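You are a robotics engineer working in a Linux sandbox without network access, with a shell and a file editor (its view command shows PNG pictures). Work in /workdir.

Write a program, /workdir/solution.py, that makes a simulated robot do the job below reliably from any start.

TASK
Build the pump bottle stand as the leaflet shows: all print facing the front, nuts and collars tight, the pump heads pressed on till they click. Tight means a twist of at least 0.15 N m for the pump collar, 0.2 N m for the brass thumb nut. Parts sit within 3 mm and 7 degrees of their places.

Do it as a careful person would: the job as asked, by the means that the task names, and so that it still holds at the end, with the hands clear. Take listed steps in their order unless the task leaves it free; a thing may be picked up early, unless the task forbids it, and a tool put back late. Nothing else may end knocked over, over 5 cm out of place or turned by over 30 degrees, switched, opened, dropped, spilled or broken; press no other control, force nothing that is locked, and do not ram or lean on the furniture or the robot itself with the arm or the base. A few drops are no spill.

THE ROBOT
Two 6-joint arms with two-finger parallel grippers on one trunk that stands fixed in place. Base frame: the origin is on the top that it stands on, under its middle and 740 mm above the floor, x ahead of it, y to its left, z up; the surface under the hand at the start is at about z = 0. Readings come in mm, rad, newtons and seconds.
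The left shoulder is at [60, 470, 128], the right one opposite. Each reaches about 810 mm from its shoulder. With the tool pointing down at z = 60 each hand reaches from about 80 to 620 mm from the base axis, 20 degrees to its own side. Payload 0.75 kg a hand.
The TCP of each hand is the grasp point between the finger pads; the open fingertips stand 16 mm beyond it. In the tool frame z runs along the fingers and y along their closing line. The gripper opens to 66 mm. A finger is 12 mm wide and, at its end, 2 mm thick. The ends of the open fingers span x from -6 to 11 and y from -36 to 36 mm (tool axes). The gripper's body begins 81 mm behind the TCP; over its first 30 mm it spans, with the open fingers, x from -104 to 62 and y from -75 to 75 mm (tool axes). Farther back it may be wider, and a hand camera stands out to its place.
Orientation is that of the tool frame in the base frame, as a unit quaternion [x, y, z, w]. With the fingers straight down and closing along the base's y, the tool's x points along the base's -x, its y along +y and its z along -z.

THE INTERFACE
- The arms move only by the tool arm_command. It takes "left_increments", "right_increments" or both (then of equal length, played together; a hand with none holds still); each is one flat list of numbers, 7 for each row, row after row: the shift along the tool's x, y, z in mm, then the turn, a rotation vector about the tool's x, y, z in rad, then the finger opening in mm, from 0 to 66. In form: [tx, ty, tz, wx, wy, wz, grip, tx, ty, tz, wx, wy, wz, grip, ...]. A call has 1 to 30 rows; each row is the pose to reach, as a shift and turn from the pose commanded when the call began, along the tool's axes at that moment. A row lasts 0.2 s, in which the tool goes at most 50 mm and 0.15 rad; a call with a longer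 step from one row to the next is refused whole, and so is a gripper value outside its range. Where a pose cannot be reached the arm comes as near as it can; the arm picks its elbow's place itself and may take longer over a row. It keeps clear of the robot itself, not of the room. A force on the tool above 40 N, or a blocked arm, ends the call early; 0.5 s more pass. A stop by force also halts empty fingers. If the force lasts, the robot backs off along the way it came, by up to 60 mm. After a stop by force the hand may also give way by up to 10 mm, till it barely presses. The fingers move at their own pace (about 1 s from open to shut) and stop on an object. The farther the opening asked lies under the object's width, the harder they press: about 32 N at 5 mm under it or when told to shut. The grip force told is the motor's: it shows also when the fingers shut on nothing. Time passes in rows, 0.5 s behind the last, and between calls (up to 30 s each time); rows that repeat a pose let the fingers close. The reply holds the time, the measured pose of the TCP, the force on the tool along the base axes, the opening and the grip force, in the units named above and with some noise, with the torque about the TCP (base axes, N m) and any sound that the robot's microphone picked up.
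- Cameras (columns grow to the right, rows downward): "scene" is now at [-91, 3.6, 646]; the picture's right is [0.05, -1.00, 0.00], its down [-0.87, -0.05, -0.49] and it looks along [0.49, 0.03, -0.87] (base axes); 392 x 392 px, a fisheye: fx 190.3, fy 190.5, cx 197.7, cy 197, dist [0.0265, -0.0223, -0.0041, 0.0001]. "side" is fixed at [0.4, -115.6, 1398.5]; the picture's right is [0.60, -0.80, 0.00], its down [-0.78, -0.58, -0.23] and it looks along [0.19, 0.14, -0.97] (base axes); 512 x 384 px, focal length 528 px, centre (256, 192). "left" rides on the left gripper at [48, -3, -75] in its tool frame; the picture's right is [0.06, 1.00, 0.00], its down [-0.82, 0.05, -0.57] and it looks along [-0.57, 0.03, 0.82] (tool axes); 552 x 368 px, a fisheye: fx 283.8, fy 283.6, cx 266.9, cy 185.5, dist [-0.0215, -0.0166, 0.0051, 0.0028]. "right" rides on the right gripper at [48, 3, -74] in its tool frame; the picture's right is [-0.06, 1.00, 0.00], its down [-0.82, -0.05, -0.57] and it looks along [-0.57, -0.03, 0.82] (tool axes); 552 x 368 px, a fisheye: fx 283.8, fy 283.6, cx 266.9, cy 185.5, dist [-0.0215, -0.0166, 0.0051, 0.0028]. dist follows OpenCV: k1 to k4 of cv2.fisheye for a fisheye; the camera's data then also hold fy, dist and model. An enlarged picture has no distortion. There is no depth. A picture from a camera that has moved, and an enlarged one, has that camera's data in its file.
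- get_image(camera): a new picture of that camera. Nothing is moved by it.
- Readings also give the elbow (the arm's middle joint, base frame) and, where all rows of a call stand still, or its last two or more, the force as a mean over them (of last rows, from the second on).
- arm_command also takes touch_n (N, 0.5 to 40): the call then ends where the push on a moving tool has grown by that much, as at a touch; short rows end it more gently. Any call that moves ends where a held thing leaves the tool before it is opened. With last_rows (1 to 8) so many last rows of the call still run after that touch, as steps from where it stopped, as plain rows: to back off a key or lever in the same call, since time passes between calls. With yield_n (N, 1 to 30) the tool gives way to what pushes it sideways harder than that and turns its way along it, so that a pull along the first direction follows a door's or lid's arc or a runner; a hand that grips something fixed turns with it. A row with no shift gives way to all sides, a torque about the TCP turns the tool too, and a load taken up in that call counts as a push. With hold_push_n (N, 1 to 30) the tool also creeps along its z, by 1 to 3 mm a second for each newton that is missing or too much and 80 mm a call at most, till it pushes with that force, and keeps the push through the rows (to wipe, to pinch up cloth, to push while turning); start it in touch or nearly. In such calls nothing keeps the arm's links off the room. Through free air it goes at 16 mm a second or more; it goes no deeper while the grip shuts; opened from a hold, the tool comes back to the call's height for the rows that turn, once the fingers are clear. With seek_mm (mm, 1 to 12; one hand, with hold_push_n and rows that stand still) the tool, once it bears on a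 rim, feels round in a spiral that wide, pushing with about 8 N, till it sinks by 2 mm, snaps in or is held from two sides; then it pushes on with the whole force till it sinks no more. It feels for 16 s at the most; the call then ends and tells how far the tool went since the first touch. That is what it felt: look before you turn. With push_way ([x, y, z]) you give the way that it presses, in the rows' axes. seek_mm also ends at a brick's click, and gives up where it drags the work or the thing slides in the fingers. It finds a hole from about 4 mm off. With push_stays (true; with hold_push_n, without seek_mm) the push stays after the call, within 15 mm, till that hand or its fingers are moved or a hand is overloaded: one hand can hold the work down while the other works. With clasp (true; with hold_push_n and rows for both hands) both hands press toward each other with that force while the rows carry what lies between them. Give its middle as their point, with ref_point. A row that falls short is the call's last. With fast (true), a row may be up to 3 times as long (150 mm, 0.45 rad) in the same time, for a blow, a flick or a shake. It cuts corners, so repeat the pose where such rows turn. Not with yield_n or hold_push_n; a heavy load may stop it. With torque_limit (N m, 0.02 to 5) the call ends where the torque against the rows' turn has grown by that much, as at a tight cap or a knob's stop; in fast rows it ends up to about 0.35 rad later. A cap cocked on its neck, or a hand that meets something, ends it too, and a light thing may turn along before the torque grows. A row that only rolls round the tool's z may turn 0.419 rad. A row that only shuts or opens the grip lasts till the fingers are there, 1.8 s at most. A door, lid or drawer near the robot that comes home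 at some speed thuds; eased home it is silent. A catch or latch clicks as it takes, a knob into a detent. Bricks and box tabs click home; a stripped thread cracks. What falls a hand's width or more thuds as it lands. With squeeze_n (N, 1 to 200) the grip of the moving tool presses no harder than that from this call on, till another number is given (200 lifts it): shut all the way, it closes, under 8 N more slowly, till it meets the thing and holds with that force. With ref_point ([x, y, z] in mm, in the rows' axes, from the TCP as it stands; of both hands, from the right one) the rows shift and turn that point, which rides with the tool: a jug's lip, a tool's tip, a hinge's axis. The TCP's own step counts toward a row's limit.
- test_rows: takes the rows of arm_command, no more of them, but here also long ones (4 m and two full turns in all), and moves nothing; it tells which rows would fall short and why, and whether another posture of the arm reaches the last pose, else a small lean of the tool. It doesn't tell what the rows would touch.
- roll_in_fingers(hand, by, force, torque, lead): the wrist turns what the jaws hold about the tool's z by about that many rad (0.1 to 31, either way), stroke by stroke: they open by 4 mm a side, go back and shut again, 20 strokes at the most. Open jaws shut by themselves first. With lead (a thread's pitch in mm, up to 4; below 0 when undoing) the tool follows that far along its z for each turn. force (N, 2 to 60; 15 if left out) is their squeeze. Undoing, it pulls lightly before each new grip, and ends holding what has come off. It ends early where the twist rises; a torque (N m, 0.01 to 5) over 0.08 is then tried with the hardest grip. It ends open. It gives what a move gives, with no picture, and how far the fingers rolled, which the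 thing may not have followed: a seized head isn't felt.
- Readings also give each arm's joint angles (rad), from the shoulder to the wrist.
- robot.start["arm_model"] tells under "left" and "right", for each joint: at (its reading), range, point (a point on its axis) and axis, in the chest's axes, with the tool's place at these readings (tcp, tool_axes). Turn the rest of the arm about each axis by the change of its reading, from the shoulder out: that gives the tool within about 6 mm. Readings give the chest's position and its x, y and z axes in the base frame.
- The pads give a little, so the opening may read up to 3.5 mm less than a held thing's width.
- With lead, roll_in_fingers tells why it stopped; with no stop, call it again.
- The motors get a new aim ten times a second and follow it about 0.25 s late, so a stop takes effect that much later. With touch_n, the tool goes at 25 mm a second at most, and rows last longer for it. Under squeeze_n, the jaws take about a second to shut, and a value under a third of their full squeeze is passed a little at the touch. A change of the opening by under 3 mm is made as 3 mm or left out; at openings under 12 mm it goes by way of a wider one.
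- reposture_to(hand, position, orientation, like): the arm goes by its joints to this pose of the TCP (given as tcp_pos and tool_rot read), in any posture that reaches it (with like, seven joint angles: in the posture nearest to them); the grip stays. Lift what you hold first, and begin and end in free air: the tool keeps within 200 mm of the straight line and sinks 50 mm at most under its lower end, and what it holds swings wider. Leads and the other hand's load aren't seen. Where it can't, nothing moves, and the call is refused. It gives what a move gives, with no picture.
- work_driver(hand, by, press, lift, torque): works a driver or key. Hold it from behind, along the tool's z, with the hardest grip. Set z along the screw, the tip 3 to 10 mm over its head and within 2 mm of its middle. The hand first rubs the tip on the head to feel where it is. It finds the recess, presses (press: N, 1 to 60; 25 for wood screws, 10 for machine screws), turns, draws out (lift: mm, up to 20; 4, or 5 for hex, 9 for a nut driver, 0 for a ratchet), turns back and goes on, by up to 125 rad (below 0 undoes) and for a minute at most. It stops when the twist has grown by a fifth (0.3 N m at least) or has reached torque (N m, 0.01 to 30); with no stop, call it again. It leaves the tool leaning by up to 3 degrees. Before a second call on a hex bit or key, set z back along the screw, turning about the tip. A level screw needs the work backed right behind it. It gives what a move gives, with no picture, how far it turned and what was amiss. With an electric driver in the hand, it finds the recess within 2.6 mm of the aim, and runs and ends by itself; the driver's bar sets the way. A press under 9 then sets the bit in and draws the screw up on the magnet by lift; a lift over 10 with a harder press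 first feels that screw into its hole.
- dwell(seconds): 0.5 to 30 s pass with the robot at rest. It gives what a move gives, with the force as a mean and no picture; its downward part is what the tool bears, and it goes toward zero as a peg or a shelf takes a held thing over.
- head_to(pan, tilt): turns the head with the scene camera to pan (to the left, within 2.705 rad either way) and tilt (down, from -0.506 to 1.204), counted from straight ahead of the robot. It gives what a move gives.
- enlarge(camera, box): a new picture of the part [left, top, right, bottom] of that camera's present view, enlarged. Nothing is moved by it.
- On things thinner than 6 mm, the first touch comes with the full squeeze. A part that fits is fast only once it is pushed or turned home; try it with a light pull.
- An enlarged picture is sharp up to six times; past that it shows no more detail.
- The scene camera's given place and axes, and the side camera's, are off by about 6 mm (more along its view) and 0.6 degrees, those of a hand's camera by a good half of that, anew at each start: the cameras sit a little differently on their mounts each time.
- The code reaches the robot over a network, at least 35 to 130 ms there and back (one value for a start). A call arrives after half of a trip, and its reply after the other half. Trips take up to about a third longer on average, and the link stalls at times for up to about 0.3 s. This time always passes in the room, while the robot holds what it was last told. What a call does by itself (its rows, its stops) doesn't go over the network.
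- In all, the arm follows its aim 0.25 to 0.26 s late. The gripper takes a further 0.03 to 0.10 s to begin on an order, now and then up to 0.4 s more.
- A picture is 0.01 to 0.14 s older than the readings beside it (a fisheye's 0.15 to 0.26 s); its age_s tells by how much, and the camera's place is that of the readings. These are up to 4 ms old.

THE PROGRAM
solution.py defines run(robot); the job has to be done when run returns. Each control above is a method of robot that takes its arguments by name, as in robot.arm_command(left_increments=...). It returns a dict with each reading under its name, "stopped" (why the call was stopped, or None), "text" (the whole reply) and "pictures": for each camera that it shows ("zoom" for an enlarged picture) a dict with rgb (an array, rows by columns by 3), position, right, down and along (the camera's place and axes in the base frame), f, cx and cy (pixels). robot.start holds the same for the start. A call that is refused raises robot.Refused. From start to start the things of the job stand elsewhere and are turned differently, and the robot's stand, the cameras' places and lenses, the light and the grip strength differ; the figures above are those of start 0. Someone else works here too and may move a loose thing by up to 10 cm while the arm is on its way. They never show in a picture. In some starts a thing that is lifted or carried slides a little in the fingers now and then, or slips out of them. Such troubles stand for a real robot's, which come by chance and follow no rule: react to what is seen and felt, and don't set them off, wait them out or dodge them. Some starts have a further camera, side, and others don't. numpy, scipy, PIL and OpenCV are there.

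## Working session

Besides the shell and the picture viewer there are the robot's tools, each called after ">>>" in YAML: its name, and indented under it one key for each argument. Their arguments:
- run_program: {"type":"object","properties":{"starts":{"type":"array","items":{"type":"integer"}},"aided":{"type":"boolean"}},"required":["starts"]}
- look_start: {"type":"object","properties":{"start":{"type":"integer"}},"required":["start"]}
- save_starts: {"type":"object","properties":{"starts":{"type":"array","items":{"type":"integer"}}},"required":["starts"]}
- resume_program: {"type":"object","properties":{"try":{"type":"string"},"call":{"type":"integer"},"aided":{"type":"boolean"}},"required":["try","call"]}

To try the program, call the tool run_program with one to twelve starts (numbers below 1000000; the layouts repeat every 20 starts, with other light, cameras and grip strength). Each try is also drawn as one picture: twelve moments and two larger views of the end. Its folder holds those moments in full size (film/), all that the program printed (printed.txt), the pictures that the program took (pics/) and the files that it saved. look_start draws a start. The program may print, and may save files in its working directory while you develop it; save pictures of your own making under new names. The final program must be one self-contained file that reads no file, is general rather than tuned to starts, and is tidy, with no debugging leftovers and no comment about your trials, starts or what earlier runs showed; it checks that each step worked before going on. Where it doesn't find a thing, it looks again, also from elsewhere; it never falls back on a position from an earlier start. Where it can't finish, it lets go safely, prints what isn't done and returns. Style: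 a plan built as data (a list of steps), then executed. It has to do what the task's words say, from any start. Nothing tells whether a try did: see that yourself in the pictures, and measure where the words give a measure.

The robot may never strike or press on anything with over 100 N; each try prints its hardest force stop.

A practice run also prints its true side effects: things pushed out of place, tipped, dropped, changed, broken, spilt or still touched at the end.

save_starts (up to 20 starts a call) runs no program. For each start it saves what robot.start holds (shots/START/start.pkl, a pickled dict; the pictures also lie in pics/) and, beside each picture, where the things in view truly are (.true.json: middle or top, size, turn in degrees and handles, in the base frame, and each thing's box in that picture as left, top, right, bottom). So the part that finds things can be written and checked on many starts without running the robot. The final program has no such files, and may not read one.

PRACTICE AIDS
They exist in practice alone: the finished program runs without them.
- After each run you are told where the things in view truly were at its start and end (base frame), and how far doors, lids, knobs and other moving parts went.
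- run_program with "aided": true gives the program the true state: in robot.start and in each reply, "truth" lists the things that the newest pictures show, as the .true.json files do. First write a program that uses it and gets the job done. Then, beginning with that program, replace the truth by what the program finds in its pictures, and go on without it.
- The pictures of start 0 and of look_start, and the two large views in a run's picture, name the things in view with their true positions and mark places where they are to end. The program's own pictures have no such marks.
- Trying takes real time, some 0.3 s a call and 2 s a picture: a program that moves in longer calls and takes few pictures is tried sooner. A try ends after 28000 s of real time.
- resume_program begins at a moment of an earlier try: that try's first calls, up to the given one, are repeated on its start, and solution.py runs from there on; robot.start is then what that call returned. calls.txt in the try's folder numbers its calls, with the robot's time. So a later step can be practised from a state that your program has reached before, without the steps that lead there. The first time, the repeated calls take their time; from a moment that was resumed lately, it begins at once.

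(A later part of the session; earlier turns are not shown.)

```bash
cd /workdir; cat src/p9*
```

```text
# ---------------------------------------------------------------- how each part is handled

def grip(height, yaw, lean=0):
    """A tool pose in a part's frame, with the finger ends at that height (angles in degrees)."""
    return downward(0, 0, height, yaw * DEG, lean * DEG) @ flat(z=-FINGER_END)


# store: its height in the tray; seat: its y and z on the stand; entry and floor: how far over
# its seat it meets the stand, and how far down it goes by itself; top: its height; width: its
# width in the fingers; same: the turn after which it looks the same; aside: a shift of the tool
# that lets the camera see past it.
Handling = namedtuple('Handling', 'store seat entry floor top width same grips aside')

ANY_TURN, NO_TURN = 15 * DEG, 360 * DEG
HANDLING = {
    SIGN: Handling(TRAY_FLOOR, (SLOT_Y, 8), 8, 0.5, 26, 46, NO_TURN,
                   [grip(13, 90, 15), grip(15, 90, 8) @ flat(-4), grip(17, 90) @ flat(-6)], (0, 0)),
    BOTTLE: Handling(TRAY_FLOOR, (0, 8), 14, 1, 122, 24, NO_TURN,
                     [grip(104, yaw) for yaw in (90, 115, 65)], (0, 0)),
    BAR: Handling(15, (0, 109), 20.5, 0.5, 5, 38, 180 * DEG,
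                  [grip(-1, 180), grip(-1, 180, 12)], (0, 45)),
    THUMB_NUT: Handling(TRAY_FLOOR, (0, 113.3), 10.5, 4.5, 22, 25, ANY_TURN,
                        [grip(7, -90)], (-28, 0)),
    PUMP_BODY: Handling(RACK_TOP, (0, 130.5), 100, 1.5, 32, 13, ANY_TURN, [grip(6, -90, 10)], (0, 0)),
    PUMP_COLLAR: Handling(TRAY_FLOOR, (0, 122), 40.5, 4.5, 17, 32, ANY_TURN,
                          [grip(4, -90)], (-28, 0)),
    PUMP_HEAD: Handling(TRAY_FLOOR, (0, 150.5), 12, 6, 25, 25, NO_TURN,
                        [grip(13, -90, lean) for lean in (-5, 0, 5)], (-28, 0))}


def level(side, yaw, height=0.0, tilt=0.0):
    """A doubt about a thing that stands on something."""
    return [side, side, height, tilt, tilt, yaw]


FOUND, NUDGED, SHOVED, MOVED = level(3, 4, 0.3, 0.1), level(1, 1), level(8, 8), level(35, 12)
FOUND_ASTRAY, JUST_GRIPPED = level(3, 4, 2.5, 1), [1.2, 0.4, 1.2, 0.7, 1.5, 1.5]
SLIDES = ([0.4, 0.1, 0.4, 0.2, 0.5, 0.5], [2, 0.3, 2, 0.5, 2, 12], [2, 0.3, 2, 0.5, 12, 2],
          [5, 0.5, 6, 2, 4, 4])
TABLE_VIEWS = [((300, 0, 0), 200), ((330, 300, 0), 210), ((330, -300, 0), 210)]
SEARCH_ORDER = (BOTTLE, BAR, SIGN, PUMP_BODY, RACK, THUMB_NUT, PUMP_HEAD, PUMP_COLLAR)
SEARCH_SPOTS = [(300, 320), (400, 250), (350, 60), (200, 120)]
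OTHER_VIEWS = [(0, 0, 0), (-25, 10, 25), (15, -25, 35)]
WORK_X, WORK_Y, WORK_YAW, TURNING_X = 245.0, 8.0, 160 * DEG, 285.0
LIGHT_GRIP, FULL_GRIP, TWIST = 15, 200, 0.3
ATTEMPTS = 6


class Builder:
    """Carries out the steps of the plan."""

    def __init__(self, robot, plan):
        self.robot, self.plan, self.belief = robot, plan, Belief()
        self.troubles = Trouble, robot.Refused, np.linalg.LinAlgError
        self.arms = {name: Arm(name, self.belief, robot) for name in MOUNTS}
        self.parts = {step.name: Thing(step.name, step.kind, self.belief, step.colour)
                      for step in plan}
        self.stand = self.parts['stand']
        self.rack = Thing('rack', RACK, self.belief, 'grey')
        self.things = [*self.parts.values(), self.rack]
        self.eyes = Eyes(robot, self.belief, self.things)

    def of_kind(self, kind):
        return [part for part in self.parts.values() if part.kind is kind]

    def carry_out(self, step):
        """Try a step till it has worked; tells whether it has."""
        for attempt in range(ATTEMPTS):
            try:
                if attempt:
                    self.recover(step)
                step.action(self, step)
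                return True
            except self.troubles as trouble:
                print(f'{step.name}: {trouble}')
        return False

    def finish(self):
        """Put down what is still held and take both hands away."""
        for arm in self.arms.values():
            for action in (self.withdraw, self.put_back, self.park):
                try:
                    action(arm)
                except self.troubles as trouble:
                    print(f'{arm.name} hand: {trouble}')

    # ------------------------------------------------------------ getting about

    def ceiling(self):
        """A height that clears everything on the table."""
        tops = [thing.points[:, 2].max() for thing in self.parts.values()
                if thing.known and not isinstance(thing.parent, Arm)]
        return max([STUD_TOP + 15] + tops) + 18

    def cruise(self, arm, T, **options):
        """Go up, across over everything, and down to T."""
        height = self.ceiling()
        if arm.lowest(arm.tool)[2] < height - 8:
            arm.travel(arm.raised(arm.tool, height), pace=15)
        above = arm.raised(T, height)
        if not arm.aim_known:
            arm.restore_aim(arm.q - arm.lag(arm.q))
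        arm.travel(above, T, **options)

    def park(self, arm):
        if norm((arm.tool - arm.parking)[:3, 3]) > 40:
            self.cruise(arm, arm.parking)

    def take(self, hand):
        """Give the room over the table to one arm."""
        self.park(self.arms['right' if hand == 'left' else 'left'])
        return self.arms[hand]

    def clearance(self, T, opening, but):
        """How far the gripper at T stays from the other things."""
        points = apply(T, gripper_points(opening))
        gaps = [points[:, 2].min()]
        for thing in self.things:
            if thing is not but and thing.known:
                local = apply(inv(thing.T), points)
                gaps += [(local @ planes[:, :3].T + planes[:, 3]).max(1).min()
                         for planes in thing.kind.shape.solids]
        return min(gaps)

    # ------------------------------------------------------------ finding

    def survey(self):
        """Clear the view and look for everything that is neither held nor on the stand."""
        for arm in self.arms.values():
            self.park(arm)
        views = [self.eyes.overview(*where) for where in TABLE_VIEWS]
        untouched = not any(arm.calibrated for arm in self.arms.values())
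        loose = [thing for kind in SEARCH_ORDER for thing in self.things
                 if thing.kind is kind and thing.parent in (None, self.rack)]
        for thing in loose:
            thing.lose()
        if not self.stand.known:
            self.spot(views, self.stand, FOUND)
        for thing in loose:
            self.spot(views, thing, FOUND if untouched else FOUND_ASTRAY)
        for pump in self.of_kind(PUMP_BODY):
            if pump in loose and pump.known and self.rack.known and pump.T[2, 3] > RACK_TOP - 10:
                pump.put(inv(self.rack.T) @ pump.T, FOUND, self.rack)

    def spot(self, views, part, doubt):
        """Search the views for a part, and note where it has its print; tells whether found."""
        heights = {HANDLING[part.kind].store} if part.kind in HANDLING else {0}
        view = self.eyes.find(views, part, [flat(z=height) for height in heights], doubt)
        if view and part.kind.lettering is not None:
            part.printed = np.zeros(round(2 * math.pi / part.kind.period))
            self.eyes.read_print(view, part)
        return view is not None

    def locate(self, part):
        """Find a part whose place is not known: from the head, else with the hands' cameras."""
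        if not part.known:
            self.survey()
        if part.known:
            return
        doubt = FOUND if part is self.stand else FOUND_ASTRAY
        for hand, (x, y) in itertools.product(self.arms, SEARCH_SPOTS):
            arm = self.take(hand)
            place = np.array([x, y * arm.side, 0])
            T = downward(*place[:2], 210, math.atan2(*(place - arm.shoulder)[1::-1]))
            if arm.held is None:
                self.cruise(arm, arm.within_reach(T @ flat(15)), grip=66, rest=2)
                if self.spot([self.eyes.shoot(arm, place + 130 * circle(8))], part, doubt):
                    return
        raise Trouble(f'the {part.name} is not found')

    def calibrate(self, arm):
        """Look at the stand from several sides, which shows the arm's errors."""
        before = self.belief.mean.copy(), self.belief.cov.copy()
        middle, seen, gauged = self.stand.T[:3, 3], 0, False
        heading = math.atan2(*(middle - arm.shoulder)[1::-1])
        for swing, z, lean in ((35, 200, 0), (-35, 200, 0), (-105, 190, 0), (-15, 180, 20),
                               (85, 180, 10)):
            T = downward(*middle[:2], z, heading + arm.side * swing * DEG, lean * DEG)
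            T = arm.within_reach(flat(*(30 * unit(arm.shoulder - middle))[:2]) @ T @ flat(40))
            self.cruise(arm, T, grip=66, rest=2)
            gauged = gauged or self.eyes.gauge_fingers(arm)
            seen += self.eyes.look(arm, self.stand) is not None
        self.park(arm)
        arm.calibrated = seen >= 4 and self.eyes.measure(self.eyes.overview(*TABLE_VIEWS[0]),
                                                         self.stand)
        if not arm.calibrated:
            self.belief.mean, self.belief.cov = before
            raise Trouble('the stand is not where it was seen')

    # ------------------------------------------------------------ after trouble

    def recover(self, step):
        """Get the hands clear and find out where the stand and the step's part are now."""
        part = self.parts[step.name]
        for arm in self.arms.values():
            self.withdraw(arm)
            self.park(arm)
        if self.stand.known:
            view = self.eyes.overview(self.stand.T[:3, 3], 250)
            if not self.eyes.measure(view, self.stand, NUDGED, SHOVED, MOVED):
                self.stand.lose()
        self.locate(self.stand)
        if part is self.stand:
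            return
        arm = self.arms[step.hand]
        if arm.held and not self.eyes.look(arm, part, *SLIDES, margin=20):
            self.put_back(arm)
        if part.parent is self.stand:
            self.look_over(arm, step)
        elif arm.held is None:
            part.lose()

    def withdraw(self, arm):
        """Stop pressing and open an empty hand; a part that has fallen out counts as lost."""
        arm.relax()
        part = arm.held
        if part and arm.opening < HANDLING[part.kind].width - 6:
            step = next(step for step in self.plan if step.name == part.name)
            if norm((part.T - self.goal(step))[:2, 3]) < 15:
                part.put(self.seat(step), level(1, 3, 3, 2), self.stand)
            else:
                part.lose()
            arm.held = None
        if arm.held is None and arm.grip == 0:
            arm.set_grip(arm.opening + 12, squeeze_n=FULL_GRIP)

    def put_back(self, arm):
        """Set a held part down where it was taken from."""
        part = arm.held
        if part is None:
            return
        T = part.home @ inv(part.local)
        self.cruise(arm, arm.within_reach(flat(z=HANDLING[part.kind].entry + 10) @ T))
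        arm.lower(arm.within_reach(T), pace=5)
        arm.relax()
        arm.set_grip(arm.opening + 12)
        arm.held = None
        part.put(part.home, SHOVED)

    def look_over(self, arm, step):
        """Measure anew a part that is believed to be at its seat; it may turn out to be lost."""
        part, how = self.parts[step.name], HANDLING[step.kind]
        for x, y, rise in OTHER_VIEWS:
            T = self.stand.T @ self.seat(step) @ how.grips[0] @ flat(15 + x, y)
            self.cruise(arm, arm.raised(T, part.points[:, 2].max() + 25 + rise), grip=66, rest=2)
            if self.see_on_stand(arm, step):
                return
        part.lose()

    # ------------------------------------------------------------ the stand

    def set_up(self, step):
        """Walk the stand, post by post, to where both arms reach all of it."""
        if not self.stand.known:
            self.eyes.turn_head(0.0, 1.0)
            for arm in self.arms.values():
                arm.restore_aim(arm.joints_for(arm.parking))
        bar = self.parts['locking bar']
        for thing in (self.stand, bar, self.rack):
            self.locate(thing)
        for hand, arm in self.arms.items():
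            if not arm.calibrated:
                self.calibrate(self.take(hand))
        left, right = bar.T[1, 3] - 140, self.rack.T[1, 3] + 125
        goal = flat(WORK_X, np.clip(WORK_Y, right + 100, left - 90), 0, WORK_YAW)
        posts = np.array([-POST_X * X, POST_X * X])
        for _ in range(16):
            T, aim = self.stand.T, goal
            swing = wrap(WORK_YAW - yaw_of(T))
            if abs(swing) > 25 * DEG:
                stride = (35 + 25 * abs(T[0, 0])) * DEG
                yaw = yaw_of(T) + np.clip(swing, -stride, stride)
                across = min(1, 1.5 * abs(math.sin(yaw)))
                aim = flat(TURNING_X, across * (left + right) / 2, 0, yaw)
            off = norm(apply(aim, posts) - apply(T, posts))
            if aim is goal and off.max() < 10:
                return
            self.drag_post(posts[off.argmax()], apply(aim, posts[off.argmax()]))
        raise Trouble('the stand does not get to its place')

    def drag_post(self, post, place):
        """Pull one post to a place, along the jaws' line; the stand swings about its other end."""
        stand, start = self.stand, apply(self.stand.T, post)
        arm = self.take(min(self.arms.values(), key=lambda arm: max(
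            norm(point - arm.shoulder) for point in (start, place))).name)
        facing = np.cross(place - start, Z)
        facing *= np.sign(facing @ (X + unit(start - arm.shoulder)))
        hold = grip(46, math.atan2(facing[1], facing[0]) / DEG) @ flat(-3)

        def over(point, height=0.0):
            return arm.within_reach(flat(*point[:2], height) @ hold)

        self.cruise(arm, over(start, 105), grip=44, rest=2)
        self.see_stand(arm)
        start = apply(stand.T, post)
        arm.travel(over(start, 60), over(start), pace=12)
        arm.settle(over(start), side=1.5, height=5, angle=3 * DEG)
        arm.set_grip(0)
        if arm.opening < 5:
            raise Trouble('the grip on a post failed')
        arm.travel(over(place, 8), pace=10, free=False)
        for _ in range(3):
            if norm((over(place) - arm.tool)[:2, 3]) > 4:
                arm.play([arm.aim + 0.8 * (arm.joints_to_reach(over(place)) - arm.q)] * 2)
        end = place + (arm.tool - over(place))[:3, 3] * [1, 1, 0]
        arm.travel(over(end), free=False)
        arm.set_grip(44)
        tail = apply(stand.T, -1.1 * post)
        for point in np.linspace(start, end, 20):
            ahead = unit(point - tail)
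            tail = point - 2.1 * POST_X * ahead
        yaw = math.atan2(*(ahead * np.sign(post[0]))[1::-1])
        stand.put(flat(*end[:2], 0, yaw) @ flat(*-post), level(8, 4))
        arm.travel(over(end, 115), pace=15, rest=2)
        self.see_stand(arm)

    def see_stand(self, arm):
        if not self.eyes.look(arm, self.stand, NUDGED, SHOVED):
            raise Trouble('the stand is not where it was seen')

    # ------------------------------------------------------------ picking up

    def seat(self, step):
        """Where a part belongs, in the stand's frame."""
        return flat(step.x, *HANDLING[step.kind].seat)

    def choose_grip(self, arm, part, step):
        """A turn of the part's frame and a grip that suit both its place and its seat."""
        how, choices = HANDLING[part.kind], []
        seat = self.stand.T @ self.seat(step)
        front = 0 if part.printed is None else part.printed.argmax() * part.kind.period
        for rank, hold in enumerate(how.grips):
            for angle in front + np.arange(0, 2 * math.pi - 0.01, how.same):
                T = part.T @ flat(yaw=angle) @ hold
                if all(arm.can_reach(flat(z=z) @ P) for P in (T, seat @ hold) for z in (0, 30)):
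                    room = min(self.clearance(flat(z=z) @ T, how.width + 12, part) for z in (0, 20))
                    roll = abs(arm.joints_for(T)[5])
                    choices.append((rank + 0.3 * roll + max(0, 5 - room), angle, rank))
        for _, angle, rank in sorted(choices):
            if not arm.meets_robot(part.T @ flat(yaw=angle) @ how.grips[rank]):
                return flat(yaw=angle), how.grips[rank]
        raise Trouble(f'the {part.name} is out of reach')

    def pick(self, arm, part, step):
        how = HANDLING[part.kind]
        for _ in range(5):
            spin, hold = self.choose_grip(arm, part, step)
            clear = how.top - apply(hold, FINGER_END * Z)[2]
            T = arm.within_reach(flat(z=clear + 40) @ part.T @ spin @ hold @ flat(18))
            self.cruise(arm, T, grip=min(66, how.width + 20), rest=2)
            view = self.eyes.look(arm, part, NUDGED, SHOVED, margin=15)
            if not view:
                raise Trouble(f'the {part.name} is not where it was seen')
            if part.printed is None:
                break
            front, before = part.printed.argmax(), part.printed.max()
            self.eyes.read_print(view, part)
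            if part.printed[front] > before + 0.3:
                part.printed = np.roll(part.printed, -front)
                part.base, spin = part.base @ spin, flat()
                break
            part.printed[front] = min(part.printed[front], before - 0.5)
        else:
            raise Trouble(f'no print is seen on the {part.name}')

        def over(height):
            return flat(z=height) @ part.T @ spin @ hold

        arm.travel(over(clear + 8), pace=12, rest=2, grip=how.width + 12)
        if not self.eyes.look(arm, part, level(0.5, 0.5), SHOVED):
            raise Trouble(f'the {part.name} is not where it was seen')
        arm.settle(over(clear + 8), side=1.2, height=4, angle=1.5 * DEG)
        arm.travel(over(0), pace=8)
        arm.settle(over(0), side=1.5, height=1.5, angle=1.5 * DEG)
        arm.set_grip(0)
        if not -4.5 < arm.opening - how.width < 2:
            raise Trouble(f'the grip on the {part.name} failed')
        if part.parent is not self.stand:
            part.home = part.T @ spin
        local = inv(arm.tool) @ part.T @ spin
        part.put(flat(y=-apply(local, apply(hold, FINGER_END * Z))[1]) @ local, JUST_GRIPPED, arm,
                 flat(z=10))
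        arm.held = part
        arm.travel(arm.within_reach(flat(z=how.entry + 12) @ arm.tool), pace=8, rest=2)
        self.check_held(arm)

    def check_held(self, arm):
        """Measure how the part sits in the fingers."""
        part = arm.held
        if (arm.opening < HANDLING[part.kind].width - 6
                or not self.eyes.look(arm, part, *SLIDES, margin=10)):
            raise Trouble(f'the {part.name} is not seen in the fingers')

    # ------------------------------------------------------------ putting in

    def guides(self, step):
        """The things on the stand that the part goes onto."""
        below = {PUMP_BODY: BOTTLE, PUMP_COLLAR: PUMP_BODY, PUMP_HEAD: PUMP_BODY}.get(step.kind)
        return [self.parts[other.name] for other in self.plan
                if other.kind is below and other.x == step.x]

    def goal(self, step):
        """Where the part's seat is in the room, centred on the thing under it."""
        T = self.stand.T @ self.seat(step)
        for guide in self.guides(step):
            T[:2, 3] = apply(guide.T, [0, 0, HANDLING[guide.kind].top])[:2]
        return T

    def see_seat(self, arm, step, more=(), doubts=(SHOVED,)):
        """Measure the stand and what the step's part has to fit; gives the view if it matched."""
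        seat = self.stand.T @ self.seat(step)
        reach = [130, 45, 0] if step.kind is BAR else 45
        view = self.eyes.shoot(arm, [*apply(seat, reach * circle(8)), *more])
        if not self.eyes.measure(view, self.stand, level(0.5, 0.2), *doubts):
            return None
        for part in self.of_kind(BOTTLE) if step.kind is BAR else self.guides(step):
            self.eyes.measure(view, part, level(0.3, 0.3, 0.1, 0.2))
        return view

    def over_seat(self, step, height):
        """The tool's pose with the held part that high over its seat."""
        return flat(z=height) @ self.goal(step) @ inv(self.parts[step.name].local)

    def gap(self, step):
        return self.parts[step.name].T[2, 3] - self.goal(step)[2, 3]

    def line_up(self, arm, step):
        """Bring the held part just over the mouth of its seat."""
        how = HANDLING[step.kind]
        for x, y, rise in OTHER_VIEWS:
            above = self.over_seat(step, how.entry + 20 + rise)
            aside = arm.within_reach(above @ flat(*how.aside) @ flat(x, y))
            if norm((above - arm.tool)[:2, 3]) > 90:
                self.cruise(arm, aside, rest=2)
            else:
                arm.travel(arm.raised(arm.tool, arm.lowest(above)[2]), aside, pace=8, rest=2)
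            self.check_held(arm)
            if self.see_seat(arm, step):
                break
        else:
            raise Trouble('the stand is not where it was seen')
        arm.travel(arm.within_reach(self.over_seat(step, how.entry + 12)),
                   arm.within_reach(self.over_seat(step, how.entry + 6)), pace=8, rest=2)
        self.check_held(arm)
        self.see_seat(arm, step, doubts=())
        arm.settle(self.over_seat(step, how.entry + 4), arm.held.local[:3, 3], 0.8, 2)

    def sink(self, arm, step):
        """Lower the held part in short stages, wriggling at the mouth and wherever it catches."""
        lip, floor = HANDLING[step.kind].entry, HANDLING[step.kind].floor
        while True:
            aim = max(lip - 7, floor - 3)
            if not arm.wriggle(self.over_seat(step, aim), arm.held.local[:3, 3], 4.5):
                raise Trouble(f'the {arm.name} arm was stopped on its way down')
            if self.gap(step) > max(lip - 3.5, floor + 2):
                return False
            while floor + 2 < self.gap(step) < aim + 3.5:
                aim = max(self.gap(step) - 8, floor - 2)
                arm.lower(self.over_seat(step, aim))
            lip = self.gap(step)
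            if lip <= floor + 2:
                return True
            arm.travel(self.over_seat(step, lip + 3), pace=4, free=False)
            lip += 1

    def bring(self, step):
        """Fetch a part and put it in as far as it goes by itself."""
        part = self.parts[step.name]
        self.locate(part)
        arm = self.take(step.hand)
        if arm.held is None:
            self.pick(arm, part, step)
        arm.heard_click = False
        for _ in range(4):
            self.line_up(arm, step)
            if self.sink(arm, step):
                return
        raise Trouble(f'the {part.name} does not go in')

    def let_go(self, arm, step):
        """Open the fingers; the part now counts as on the stand, though not yet as seated."""
        part, gap = arm.held, self.gap(step)
        arm.relax()
        arm.set_grip(arm.opening + 12)
        arm.held = None
        part.put(flat(z=max(gap, 0)) @ self.seat(step), level(0.7, 2, 2, 1.5), self.stand)

    def see_on_stand(self, arm, step):
        """Measure how a part lies against its seat; tells whether it was seen."""
        part = self.parts[step.name]
        view = self.see_seat(arm, step, part.points)
        return view and self.eyes.measure(view, part, level(0.3, 1, 1, 0.5), level(2, 6, 5, 4))

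    def sits(self, step, gap=2.8):
        """Whether the part, as last seen, is square on its seat and at most that far over it."""
        part = self.parts[step.name]
        if part.parent is not self.stand:
            return False
        off = inv(self.goal(step)) @ part.T
        return (norm(off[:2, 3]) < 3 and off[2, 3] < gap and tilt_of(off) < 6.5 * DEG
                and abs(yaw_of(off)) < 6 * DEG)

    def back_off(self, arm, step):
        """Lift the open fingers off a part on the stand and look at it."""
        part = self.parts[step.name]
        arm.travel(arm.raised(arm.tool, part.points[:, 2].max() + 8), pace=8, rest=2)
        if not self.see_on_stand(arm, step):
            raise Trouble(f'the {part.name} is not seen on the stand')

    def confirm(self, step):
        if not self.sits(step):
            raise Trouble(f'the {step.name} does not sit right')
        self.parts[step.name].seated = True

    def place(self, step):
        arm = self.arms[step.hand]
        if not self.sits(step):
            self.bring(step)
            self.let_go(arm, step)
            self.back_off(arm, step)
        self.confirm(step)

    def press_on(self, step):
        """Set a head on its stem and push till it clicks: in the grip, else with the finger ends."""
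        arm = self.arms[step.hand]
        if not self.sits(step, HANDLING[step.kind].floor + 1):
            self.bring(step)
            arm.press()
            self.let_go(arm, step)
            self.back_off(arm, step)
        if not arm.heard_click and self.sits(step, HANDLING[step.kind].floor + 1):
            top = apply(self.parts[step.name].T, HANDLING[step.kind].top * Z)
            T = flat(*top, yaw_of(self.stand.T)) @ grip(0, -90) @ flat(-3.4)
            arm.travel(arm.within_reach(flat(z=8) @ T), pace=8, rest=2, grip=0)
            arm.settle(flat(z=6) @ T, FINGER_END * Z, side=1, height=2, angle=1.5 * DEG)
            arm.lower(flat(z=-1) @ T)
            arm.press()
            arm.travel(arm.within_reach(flat(z=10) @ T), pace=8, grip=40)
            self.back_off(arm, step)
        self.confirm(step)

    # ------------------------------------------------------------ threads

    def screw_on(self, step):
        """Start the thread under a light push, run the part down in strokes and tighten it."""
        arm = self.arms[step.hand]
        if not self.sits(step, HANDLING[step.kind].floor + 2):
            self.bring(step)
            arm.roll_to(arm.ROLL, 0.2, push=2, torque_limit=0.15)
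            self.let_go(arm, step)
        for _ in range(12):
            self.regrip(arm, step, -arm.ROLL, LIGHT_GRIP)
            if not arm.roll_to(arm.ROLL, 0.2, push=2, torque_limit=0.1) and self.tighten(arm, step):
                break
        else:
            raise Trouble(f'the {step.name} does not get tight')
        self.loosen_grip(arm, step)
        self.back_off(arm, step)
        self.confirm(step)

    def loosen_grip(self, arm, step):
        arm.relax()
        arm.set_grip(HANDLING[step.kind].width + 12, squeeze_n=FULL_GRIP)

    def regrip(self, arm, step, angle, squeeze, inset=0.0):
        """Take hold of a part on its thread anew, with the wrist at that angle.

        The inset puts the part nearer to the middle of the pads, which lies off the wrist's axis.
        """
        part, how = self.parts[step.name], HANDLING[step.kind]
        self.loosen_grip(arm, step)
        if not arm.aim_known:
            arm.travel(arm.raised(arm.tool, part.points[:, 2].max() + 12), pace=10)
            arm.restore_aim(arm.q - arm.lag(arm.q))
        arm.roll_to(angle, rest=3)
        view = self.eyes.shoot(arm, part.points, 25)
        self.eyes.measure(view, self.stand, level(0.7, 0.3), level(4, 2))
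        if not self.eyes.measure(view, part, level(0.2, 0, 1.5, 0.3), level(1, 0, 4, 3)):
            raise Trouble(f'the {part.name} is not seen on its thread')
        height = self.goal(step)[2, 3] + np.clip(self.gap(step), 0, how.floor) + how.grips[0][2, 3]
        T = downward(*part.T[:2, 3], height, yaw_of(arm.tool) + math.pi) @ flat(-inset)
        if arm.tool[2, 3] > height + 12:
            arm.travel(arm.raised(T, part.points[:, 2].max() + 5), T, pace=8)
        arm.settle(T, 8 * Z, side=0.9, height=2, angle=1.2 * DEG)
        arm.set_grip(0, squeeze_n=squeeze)
        if not -4.5 < arm.opening - how.width < 2:
            raise Trouble(f'the grip on the {part.name} failed')

    def tighten(self, arm, step):
        """Turn on in small steps with the full grip; tells whether the twist got high enough."""
        self.regrip(arm, step, -0.8, FULL_GRIP, inset=3)
        twists = []
        while len(twists) < 18 and max(twists, default=0) < TWIST:
            arm.play([arm.aim + 0.04 * np.eye(6)[5]] * 2)
            twists.append(arm.twist)
            if len(twists) == 9 and max(twists) < 0.4 * TWIST:
                break
        return max(twists) > 0.9 * TWIST


# ---------------------------------------------------------------- the plan

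Step = namedtuple('Step', 'action name kind colour hand x')
PRODUCTS = [('shampoo', 'green', -PITCH), ('conditioner', 'purple', 0.0),
            ('body wash', 'orange', PITCH)]

PLAN = [
    Step(Builder.set_up, 'stand', STAND, 'black', None, 0.0),
    *[Step(Builder.place, f'{name} sign', SIGN, colour, 'left', x) for name, colour, x in PRODUCTS],
    *[Step(Builder.place, f'{name} bottle', BOTTLE, colour, 'left', x)
      for name, colour, x in PRODUCTS],
    Step(Builder.place, 'locking bar', BAR, 'black', 'left', 0.0),
    *[Step(Builder.screw_on, f'{name} thumb nut', THUMB_NUT, 'brass', 'right', x)
      for name, x in (('left', -POST_X), ('right', POST_X))],
    *[Step(Builder.place, f'{name} pump body', PUMP_BODY, 'white', 'right', x)
      for name, _, x in PRODUCTS],
    *[Step(Builder.screw_on, f'{name} pump collar', PUMP_COLLAR, 'steel', 'right', x)
      for name, _, x in PRODUCTS],
    *[Step(Builder.press_on, f'{name} pump head', PUMP_HEAD, 'black', 'right', x)
      for name, _, x in PRODUCTS]]


def run(robot):
    builder, left_over = Builder(robot, PLAN), list(PLAN)
    while left_over and builder.carry_out(left_over[0]):
        left_over.pop(0)
    builder.finish()
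    print('Not done: ' + ', '.join(step.name for step in left_over) if left_over else 'Done.')
```

```bash
cd /workdir; cat src/p1* src/p2* src/p3* src/p4*
```

```text
"""Builds the pump bottle stand with two arms.

Things are found by matching the edges of their known shapes against camera pictures.
One Kalman filter holds their poses together with the errors of the arms, so each picture
also calibrates the hand that took it. The job is the list PLAN at the end of this file.
Lengths are in mm, angles in rad, poses are 4 x 4 matrices.
"""
import itertools
import math
from collections import namedtuple

import cv2
import numpy as np
from scipy.linalg import block_diag
from scipy.spatial import ConvexHull
from scipy.spatial.transform import Rotation

X, Y, Z = np.eye(3)
DEG = math.pi / 180


class Trouble(Exception):
    """A step, or one attempt at it, did not work."""


# ---------------------------------------------------------------- geometry

def norm(v):
    return np.linalg.norm(v, axis=-1)


def unit(v):
    return v / np.maximum(norm(v), 1e-12)[..., None]


def wrap(angle, period=2 * math.pi):
    return (angle + period / 2) % period - period / 2


def pose(rotation, place):
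    T = np.eye(4)
    T[:3, :3], T[:3, 3] = rotation, place
    return T


def inv(T):
    return pose(T[:3, :3].T, -T[:3, :3].T @ T[:3, 3])


def apply(T, points):
    return np.asarray(points, float) @ T[:3, :3].T + T[:3, 3]


def turn(vector):
    """The pose that turns by a rotation vector."""
    return pose(cv2.Rodrigues(np.array(vector, float))[0], 0)


def flat(x=0.0, y=0.0, z=0.0, yaw=0.0):
    """A shift with a turn about z."""
    c, s = math.cos(yaw), math.sin(yaw)
    return pose([[c, -s, 0], [s, c, 0], [0, 0, 1]], [x, y, z])


def twist(six):
    return flat(*six[:3]) @ turn(six[3:])


def untwist(T):
    return np.r_[T[:3, 3], Rotation.from_matrix(T[:3, :3]).as_rotvec()]


def yaw_of(T):
    return math.atan2(T[1, 0], T[0, 0])


def tilt_of(T):
    return math.acos(np.clip(T[2, 2], -1, 1))


def downward(x=0.0, y=0.0, z=0.0, yaw=0.0, lean=0.0):
    """A tool pointing down, its camera looking toward yaw; lean swings the fingers that way."""
    return flat(x, y, z, yaw) @ turn((math.pi - lean) * Y)


# ---------------------------------------------------------------- shapes

class Shape:
    """Sample points on the edges of a thing, and convex solids that hide what is behind them."""

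    def __init__(self, step=2.0):
        self.step = step
        self.edges = np.zeros((0, 16))
        self.solids = []

    def _add(self, points, tangent, face1, face2, radius, crease, tone, sunk=0.0):
        parts = (points, tangent, face1, face2, [radius], [crease], [tone], [sunk])
        rows = [np.broadcast_to(p, (len(points), np.shape(p)[-1])) for p in parts]
        self.edges = np.vstack([self.edges, np.hstack(rows)])

    def line(self, a, b, face1, face2, radius=0.0, crease=True, tone=0):
        """The edge between two faces (given by their normals), rounded by radius.

        A crease also shows where both faces are seen. Tone -1 says that the thing is darker
        than what lies beside its outline, +1 that it is lighter.
        """
        a, b = np.array(a, float), np.array(b, float)
        count = max(1, round(norm(b - a) / self.step))
        points = a + np.outer((np.arange(count) + 0.5) / count, b - a)
        self._add(points, unit(b - a), face1, face2, radius, crease, tone)

    def rim(self, middle, a, b, up=1, out=1, cut=0.0, **style):
        """A level rectangle of half sides a and b; out = -1 makes it the rim of a hole."""
        for side in (1, -1):
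            for along, across, length, width in ((X, Y, a, b), (Y, X, b, a)):
                centre, half = middle + side * width * across, (length - cut) * along
                self.line(centre - half, centre + half, up * Z, out * side * across, **style)

    def solid(self, corners):
        self.solids.append(np.unique(ConvexHull(corners).equations.round(5) + 0.0, axis=0))

    def box(self, low, high):
        self.solid(list(itertools.product(*zip(low, high))))

    def block(self, low, high, radius=0.0, foot=True, **style):
        """A box with rounded edges."""
        low, high = np.array(low, float), np.array(high, float)
        middle, (a, b, c) = (low + high) / 2, (high - low) / 2 - radius
        for up in (1, -1) if foot else (1,):
            self.rim(middle + up * c * Z, a, b, up, radius=radius, **style)
        for i, j in itertools.product((1, -1), repeat=2):
            corner = middle + [i * a, j * b, 0]
            self.line(corner - c * Z, corner + c * Z, i * X, j * Y, radius, **style)
        self.box(low + 0.3 * radius, high - 0.3 * radius)

    def lathe(self, profile, at=(0, 0), solid=True):
        """A round thing. The profile lists (radius, height, show) with the stuff on its right.

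        In show, 'o' adds the outline at that corner, 'c' also its crease, and '|' the two
        sides of the stretch that follows. Holes count as filled, but their chamfers show.
        """
        centre = np.r_[at, 0.0]
        steps = np.diff([p[:2] for p in profile], axis=0)
        faces = unit(steps[:, ::-1] * [-1.0, 1.0])
        for i, (r, z, show) in enumerate(profile):
            if 'o' in show or 'c' in show:
                out = circle(max(12, round(2 * math.pi * r / self.step)))
                one, two = (f[0] * out + f[1] * Z for f in faces[i - 1:i + 1])
                self._add(centre + r * out + z * Z, np.cross(Z, out), one, two, 0, 'c' in show, 0,
                          sunk=max(0, steps[i][1]))
            if i == len(steps):
                break
            r2, z2 = profile[i + 1][:2]
            if '|' in show:
                for side in (1, -1):
                    self.line(centre + z * Z, centre + z2 * Z, 0 * Z, side * Z, r)
            if solid and z2 < z:
                rings = r * circle(16) + z * Z, r2 * circle(16) + z2 * Z
                self.solid(centre + np.vstack(rings))

    def join(self, other, T):
        """Take in another shape at the pose T."""
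        directions = other.edges[:, 3:12].reshape(-1, 3) @ T[:3, :3].T
        edges = np.c_[apply(T, other.edges[:, :3]), directions.reshape(-1, 9), other.edges[:, 12:]]
        self.edges = np.vstack([self.edges, edges])
        self.solids += [planes @ inv(T) for planes in other.solids]

    def outline(self, eye, which):
        """Of these edge points, those that face the eye: place, tangent, outward way and tone."""
        point, tangent, one, two = (self.edges[which, i:i + 3] for i in (0, 3, 6, 9))
        radius, crease, tone, sunk = self.edges[which, 12:].T
        sight = unit(eye - point)
        seen1, seen2 = (one * sight).sum(1), (two * sight).sum(1)
        rod = ~one.any(1)
        border = rod | ((seen1 > 0) != (seen2 > 0))
        shown = border | ((np.minimum(seen1, seen2) > 0.03) & (crease > 0))
        out = unit(np.cross(tangent, sight))
        out *= np.where(rod, two[:, 2], np.sign((out * (one + two)).sum(1) + 1e-9))[:, None]
        graze = np.minimum(radius / (norm(np.cross(tangent, eye - point)) + 1e-9), 0.9)[:, None]
        toward = unit(sight - tangent * (tangent * sight).sum(1)[:, None])
        bulge = np.where(border[:, None], out * np.sqrt(1 - graze ** 2) + toward * graze,
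                         unit(one + two))
        point = point + radius[:, None] * bulge
        shown[shown] = ~self.hides(eye, (point + np.outer(sunk, Z))[shown], -0.3)
        return point[shown], tangent[shown], out[shown], (tone * border)[shown]

    def hides(self, eye, points, margin):
        """Which points lie behind the solids, when these are grown by the margin."""
        hidden = np.zeros(len(points), bool)
        rays = points - eye
        for planes in self.solids:
            speed = rays @ planes[:, :3].T + 1e-12
            meet = (margin - planes[:, 3] - planes[:, :3] @ eye) / speed
            enter = np.where(speed < 0, meet, -np.inf).max(1)
            leave = np.where(speed > 0, meet, np.inf).min(1)
            hidden |= (enter < leave) & (leave > 0) & (enter < 1 - 0.5 / norm(rays))
        return hidden


def circle(count):
    angles = np.arange(count) * 2 * math.pi / count
    return np.c_[np.cos(angles), np.sin(angles), 0 * angles]


# ---------------------------------------------------------------- the parts
# Each part has its origin in the middle of its foot (the pump: under its flange), front at -y.

PITCH, POST_X, SLOT_Y = 62.0, 118.0, -38.0
PLATE_TOP, POCKET_TOP, SLOT_TOP, STUD_FOOT, STUD_TOP = 8.0, 22.0, 16.0, 108.0, 124.0
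TRAY_FLOOR, RACK_TOP, FINGER_END = 4.0, 106.0, 16.0
POST = [(0, STUD_TOP, ''), (1.9, STUD_TOP, 'c'), (2.85, STUD_TOP - 1.5, '|'),
        (2.85, STUD_FOOT + 1, ''), (5, STUD_FOOT, '|'), (5, 20, '')]
NUT = [(3.4, 0, ''), (3.4, 21.2, 'c'), (4.2, 22, 'c'), (12.2, 22, 'c'), (12.7, 21.4, 'c|'),
       (12.7, 8.1, 'o'), (7, 8.1, '|'), (7, 0, 'o'), (0, 0, '')]
COLLAR = [(6.95, 14, ''), (6.95, 16.2, 'c'), (7.75, 17, 'c'), (15.45, 17, 'c'),
          (15.9, 16.35, 'c|'), (15.9, 0, 'o'), (0, 0, '')]
PUMP = [(0, 32.3, ''), (2.5, 32.3, 'c'), (3, 31.8, 'o|'), (3, 20.2, ''), (6.5, 20.2, 'c|'),
        (6.5, 2, ''), (12, 2, 'c|'), (12, 0, 'o'), (7.4, 0, '|'), (7.4, -25, ''), (2, -35, '|'),
        (2, -100, 'o'), (0, -100.5, '')]
HEAD = [(0, 25, ''), (11, 25, 'c'), (12.5, 23.5, 'c|'), (12.5, 14.4, 'o'), (8, 14.4, '|'),
        (8, 0, 'o'), (0, 0, '')]
NECK = [(8.45, 100, ''), (8.45, 121, 'c'), (9.45, 122, ''), (11.7, 122, ''), (12, 121.7, 'o|'),
        (12, 100, '')]


def grid(*axes):
    return np.array(list(itertools.product(*axes)), float)


def round_shape(profile, step=1.5):
    shape = Shape(step)
    shape.lathe(profile)
    return shape


def stand_shape():
    shape = Shape(step=4)
    shape.rim(PLATE_TOP * Z, 128.7, 47.0, cut=2)
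    shape.box([-130, -48, 0], [130, 48, PLATE_TOP])
    for x in (-PITCH, 0, PITCH):
        for y, a, b, top in ((0, 25.6, 25.6, POCKET_TOP), (SLOT_Y, 26.5, 5.5, SLOT_TOP)):
            shape.rim(np.array([x, y, top]), a, b, cut=2, crease=False, tone=-1)
            for side in (1, -1):
                shape.box([x - a, y + side * b, 8], [x + a, y + side * (b - 3), top - 1])
                shape.box([x + side * a, y - b, 8], [x + side * (a - 3), y + b, top - 1])
        shape.rim(np.array([x, 0, POCKET_TOP - 1.3]), 22.55, 22.55, out=-1, cut=3, crease=False,
                  tone=-1)
    for x in (-POST_X, POST_X):
        shape.lathe(POST, at=(x, 0))
    return shape


def sign_shape():
    shape = Shape(step=1.5)
    shape.block([-23, -2, 0], [23, 2, 26], 0.4)
    return shape


def bottle_shape():
    shape = Shape(step=3)
    shape.block([-22, -22, 0], [22, 22, 100], 4.7, crease=False)
    shape.step = 1.5
    shape.lathe(NECK)
    return shape


def bar_shape():
    shape = Shape(step=4)
    shape.block([-128, -19, 0], [128, 19, 5])
    shape.step = 2.5
    for x, r in ((-POST_X, 4.45), (-PITCH, 13.3), (0, 13.3), (PITCH, 13.3), (POST_X, 4.45)):
        shape.lathe([(r, 0, ''), (r, 5, 'c'), (r + 1, 5, '')], at=(x, 0))
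    return shape


def head_shape():
    shape = round_shape(HEAD)
    shape.block([-4, -34, 17], [4, -8, 24], 1.7, crease=False)
    return shape


def rack_shape():
    shape = Shape(step=4)
    shape.block([-99.5, -15, RACK_TOP - 3], [99.5, 15, RACK_TOP], crease=False)
    for x in (-97.5, 97.5):
        shape.block([x - 2, -15, TRAY_FLOOR], [x + 2, 15, RACK_TOP - 3], crease=False)
    return shape


def finger_edges(opening):
    """The outline of the finger ends, in the tool's frame."""
    shape = Shape(step=1.5)
    for side in (1, -1):
        y = side * (opening / 2 - 0.18)
        near, far = np.array([8.46, y, 15.74]), np.array([-1.64, y, 15.74])
        back = near + 1.7 * side * Y
        shape.line(near, far, Z, -side * Y, tone=-1)
        shape.line(far, far + 30 * np.array([-0.36, 0.10 * side, -1]), -X, -side * Y, tone=-1)
        shape.line(near, back, Z, X, tone=-1)
        shape.line(back, back + 35 * np.array([0.19, 0.47 * side, -1]), X, side * Y, tone=-1)
    return shape


def finger_solids(opening):
    """What the fingers hide, in the tool's frame."""
    shape = Shape()
    wedge = np.vstack([grid((-1.6, 8.5), (0, 1.7), [FINGER_END]), grid((-22, 19), (5.5, 28), [-40])])
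    for side, corners in itertools.product((1, -1), (wedge, grid((-30, 27), (7, 45), (-75, -36)))):
        shape.solid((corners + opening / 2 * Y) * [1, side, 1])
    return shape


def gripper_points(opening):
    """Points on the fingers and on the face of the gripper's body, in the tool's frame."""
    back = np.arange(0, 90, 4.0)[:, None, None]
    ends = grid((-1.6, 3.5, 8.5), (0, 1.7), [FINGER_END])
    slopes = grid((-0.36, 0, 0.19), (0.1, 0.47), [-1])
    finger = (ends + back * slopes).reshape(-1, 3) + opening / 2 * Y
    body = grid(np.linspace(-104, 62, 22), np.linspace(-75, 75, 20), [-81])
    return np.vstack([finger, finger * [1, -1, 1], body])


class Kind:
    """A part's shape, the turn after which that repeats (0: round), points inside it at which
    its colour shows, and rows of points over its lettering."""

    def __init__(self, shape, period=0.0, core=None, lettering=None):
        self.shape, self.period, self.core, self.lettering = shape, period, core, lettering


def rows(half, y, low, high):
    heights, along = np.arange(low, high, 1.0), np.arange(-half, half, 0.4)
    return grid(along, [y], heights).reshape(len(along), -1, 3).swapaxes(0, 1)


STAND = Kind(stand_shape(), 2 * math.pi,
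             np.vstack([grid((-86, -38, -24, 24, 38, 86), (-24, 24), [19]),
                        grid((-78, -46, -16, 16, 46, 78), (-41.5, -35), [14])]))
RACK = Kind(rack_shape(), math.pi, grid((-92, -42, -28, 28, 42, 92), (-8, 8), [RACK_TOP]))
SIGN = Kind(sign_shape(), math.pi, grid((-19, -10, 0, 10, 19), [0], (12, 23)), rows(16, -2, 12, 22))
BOTTLE = Kind(bottle_shape(), math.pi / 2, grid((-15, 0, 15), (-15, 0, 15), (8, 94)),
              rows(13, -22, 42, 84))
BAR = Kind(bar_shape(), math.pi, grid((-105, -85, -31, 31, 85, 105), (-13, 13), [3]))
THUMB_NUT = Kind(round_shape(NUT), 0, 9 * circle(10) + 19 * Z)
PUMP_BODY = Kind(round_shape(PUMP), 0, np.vstack([9 * circle(6) + Z, grid([0], [0], (8, 16, 26))]))
PUMP_COLLAR = Kind(round_shape(COLLAR, 2), 0, 12 * circle(10) + 15 * Z)
PUMP_HEAD = Kind(head_shape(), 2 * math.pi,
                 np.vstack([7 * circle(6) + 21 * Z, grid([0], (-18, -24, -30), [21])]))

# The ranges of hue (degrees), saturation and brightness (1: the picture's bright parts).
COLOURS = {'green': ((85, 170), (0.22, 1), (0.1, 9)), 'purple': ((245, 315), (0.18, 1), (0.1, 9)),
           'orange': ((5, 34), (0.55, 1), (0.2, 9)), 'brass': ((34, 62), (0.45, 1), (0.15, 9)),
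           'white': ((0, 360), (0, 0.24), (0.62, 9)), 'steel': ((0, 360), (0, 0.24), (0.3, 9)),
           'grey': ((0, 360), (0, 0.2), (0.22, 0.7)), 'black': ((0, 360), (0, 1), (0, 0.34))}
ROOM_TINT = np.array([1.03, 1.0, 0.81])


# ---------------------------------------------------------------- pictures

class View:
    """One picture, with the camera's pose as read and its colour cast."""

    BINS = 8

    def __init__(self, picture, cast, arm=None):
        self.rgb, self.cast, self.arm = picture['rgb'], cast, arm
        self.light = ((self.rgb / 255.0) ** 2.2).astype(np.float32)
        self.size = np.array(self.rgb.shape[1::-1])
        self.focal = np.array([picture['f'], picture.get('fy', picture['f'])])
        self.centre = np.array([picture['cx'], picture['cy']]) - 0.5
        self.fisheye = picture.get('dist')
        self.T = camera_pose(picture)
        self.joints, self.opening = (arm.q, arm.opening) if arm else (None, None)
        self._maps = {}

    def project(self, points):
        """Pixels of points given in the camera's frame."""
        if self.fisheye is None:
            return self.centre + self.focal * points[..., :2] / np.maximum(points[..., 2:], 1e-3)
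        off = np.maximum(norm(points[..., :2]), 1e-9)
        angle = np.arctan2(off, points[..., 2])
        angle = angle * np.polyval([*self.fisheye[::-1], 1], np.minimum(angle, 1.4) ** 2)
        return self.centre + self.focal * points[..., :2] * (angle / off)[..., None]

    def inside(self, pixels):
        ok = np.all((pixels > 3) & (pixels < self.size - 4), axis=-1)
        return ok if self.fisheye is None else ok & (norm((pixels - self.centre) / self.focal) < 1)

    def shows(self, colour, points):
        """Whether the picture has that colour at points given in the camera's frame."""
        if colour not in self._maps:
            balanced = (cv2.blur(self.rgb, (3, 3)) / self.cast).astype(np.float32)
            hsv = cv2.cvtColor(balanced, cv2.COLOR_RGB2HSV)
            hsv[..., 2] /= np.percentile(hsv[..., 2], 90)
            low, high = np.array(COLOURS[colour]).T
            self._maps[colour] = np.all((hsv >= low) & (hsv <= high), axis=2)
        pixels = self.project(points)
        index = np.clip(pixels + 0.5, 0, self.size - 1).astype(int)
        return self._maps[colour][index[..., 1], index[..., 0]] & self.inside(pixels)

    def grain(self, points):
        """How strongly the light changes in fine detail along each row of points."""
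        pixels = self.project(points).astype(np.float32)
        light = cv2.remap(self.light.mean(2), pixels, None, cv2.INTER_LINEAR)
        fine, coarse = (cv2.blur(light, (width, 1)) for width in (2, 11))
        return np.median(np.abs(fine - coarse) / (coarse + 0.02), axis=1)

    def crossings(self, pixels, normals, reach, tone):
        """Edges on short lines through the pixels: their offsets and strengths (0 to 1)."""
        along = np.arange(-reach - 1.5, reach + 1.51, 0.5)
        aside = np.arange(-1.5, 1.6)[:, None] * (normals[:, ::-1] * [1, -1])[:, None, None]
        grid = pixels[:, None, None] + along[:, None, None] * normals[:, None, None] + aside
        grid = grid.astype(np.float32).reshape(len(pixels), -1, 2)
        line = cv2.remap(self.light, grid, None, cv2.INTER_LINEAR, None, cv2.BORDER_REPLICATE)
        line = line.reshape(len(pixels), len(along), 4, 3).mean(2)
        slope = line[:, 4:] - line[:, :-4] + line[:, 3:-1] - line[:, 1:-3]
        level = (line.mean(1, keepdims=True) + line.mean((1, 2), keepdims=True)) / 2
        steep = norm(slope / (level + 0.01))
        before, here, after = steep[:, :-2], steep[:, 1:-1], steep[:, 2:]
        shift = 0.5 * (before - after) / np.minimum(before - 2 * here + after, -1e-9)
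        contrast = norm(slope / ((line[:, 4:] + line[:, :-4]) / 2 + 0.015))[:, 1:-1] / 3
        real = (here >= before) & (here > after) & (slope.sum(2)[:, 1:-1] * tone[:, None] <= 0)
        return along[3:-3] + 0.5 * np.clip(shift, -1, 1), real * np.clip(contrast / 0.25 - 0.2, 0, 1)

    def nearness(self, spread):
        """For each direction, how near each pixel is to an edge that runs that way."""
        if spread not in self._maps:
            image = np.log(cv2.GaussianBlur(self.light, (0, 0), 0.9) + 0.012)
            dx, dy = (cv2.Sobel(image, cv2.CV_32F, *d, scale=1 / 8) for d in ((1, 0), (0, 1)))
            flow = (dx * dx - dy * dy).mean(2) + 2j * (dx * dy).mean(2)
            steep = np.sqrt(np.abs(flow))
            crest = steep > 0.8 * cv2.dilate(steep, np.ones((3, 3)))
            strength = crest * np.clip(steep / 0.05 - 0.35, 0, 1)
            maps = []
            for way in np.arange(self.BINS) * 2 * math.pi / self.BINS:
                match = np.clip(np.cos(np.angle(flow) - way) * 2.5 - 1.2, 0, 1)
                edges = (strength * match).astype(np.float32)
                wide = cv2.dilate(edges, np.ones((2 * spread + 1,) * 2))
                near = cv2.GaussianBlur(wide, (0, 0), 0.7 * spread)
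                maps.append(near - 0.6 * cv2.blur(near, (12 * spread + 1,) * 2))
            self._maps[spread] = np.pad(np.array(maps)[:, 1:-1, 1:-1], ((0, 0), (1, 1), (1, 1)))
        return self._maps[spread]

    def samples(self, shape, seen, screens=()):
        """The visible edge points of a shape at the pose seen: points, pixels, normals, tones.

        Screens are (shape, pose in the camera) of other things that may stand in the way.
        """
        pixels = self.project(apply(seen, shape.edges[:, :3]))
        near = np.all(np.abs(pixels / self.size - 0.5) < 0.7, axis=1)
        points, tangent, out, tone = shape.outline(inv(seen)[:3, 3], near)
        placed = apply(seen, points)
        keep = self.inside(self.project(placed)) & (placed[:, 2] > 5)
        for other, T in screens:
            keep[keep] = ~other.hides(inv(T)[:3, 3], apply(inv(T), placed[keep]), 0.8)
        points, pixels = points[keep], self.project(placed[keep])
        ahead = unit(self.project(apply(seen, points + 0.1 * tangent[keep])) - pixels)
        beside = self.project(apply(seen, points + 0.1 * out[keep])) - pixels
        normals = ahead[:, ::-1] * [1, -1]
        normals *= np.where((normals * beside).sum(1) < 0, -1, 1)[:, None]
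        return points, pixels, normals, tone[keep]

    def sweep(self, shape, seen, shifts, spread, screens=()):
        """How well the edges match when the shape is moved by each shift (camera frame)."""
        points, _, normals, _ = self.samples(shape, seen, screens)
        if len(points) < 10:
            return np.zeros(len(shifts))
        some = np.linspace(0, len(points) - 1, min(len(points), 90)).astype(int)
        ways = np.round(np.arctan2(*normals[some].T[::-1]) * self.BINS / math.pi).astype(int)
        placed = (apply(seen, points[some]) + shifts[:, None]).astype(np.float32)
        pixels = np.clip(self.project(placed) + 0.5, 0, self.size - 1).astype(int)
        return self.nearness(spread)[ways % self.BINS, pixels[..., 1], pixels[..., 0]].mean(1)

    def pull(self, shape, seen, blur, screens=()):
        """A function that tells, for a pose near seen, how the picture's edges pull on it.

        It gives the information matrix and the pull on a twist in the camera's frame, and the
        share of the edge points that lie on an edge.
        """
        points, pixels, normals, tone = self.samples(shape, seen, screens)
        if len(points) < 10:
            return lambda T: (np.zeros((6, 6)), np.zeros(6), 0.0)
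        offsets, strength = self.crossings(pixels, normals, round(2 + 1.6 * blur), tone)
        placed = apply(seen, points)
        moved = np.stack([self.project(placed + 0.01 * e) - pixels for e in (X, Y, Z)], 1)
        slope = (moved * normals[:, None]).sum(2) / 0.01
        slope = np.hstack([slope, np.cross(placed, slope)])

        def forces(T):
            gap = offsets - (normals * (self.project(apply(T, points)) - pixels)).sum(1)[:, None]
            vote = strength * np.exp(-0.5 * (gap / blur) ** 2)
            total = vote.sum(1) + 1e-9
            trust = total / (total + 0.25)
            weight = trust / blur ** 2 * min(1.0, 100 / len(points))
            return (slope.T @ (slope * weight[:, None]),
                    slope.T @ (weight * (vote * gap).sum(1) / total), (trust > 0.45).mean())
        return forces


def colour_cast(picture):
    """How far a whole picture's colours are off those of the room, as factors."""
    pixels = cv2.blur(picture['rgb'], (5, 5)).reshape(-1, 3)
    pixels = pixels[pixels.min(1) > 15]
    return np.median(pixels / pixels[:, 1:2], axis=0) / ROOM_TINT


def camera_pose(picture):
    u, _, vt = np.linalg.svd(np.array([picture['right'], picture['down'], picture['along']]).T)
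    return pose(u @ vt, picture['position'])
```

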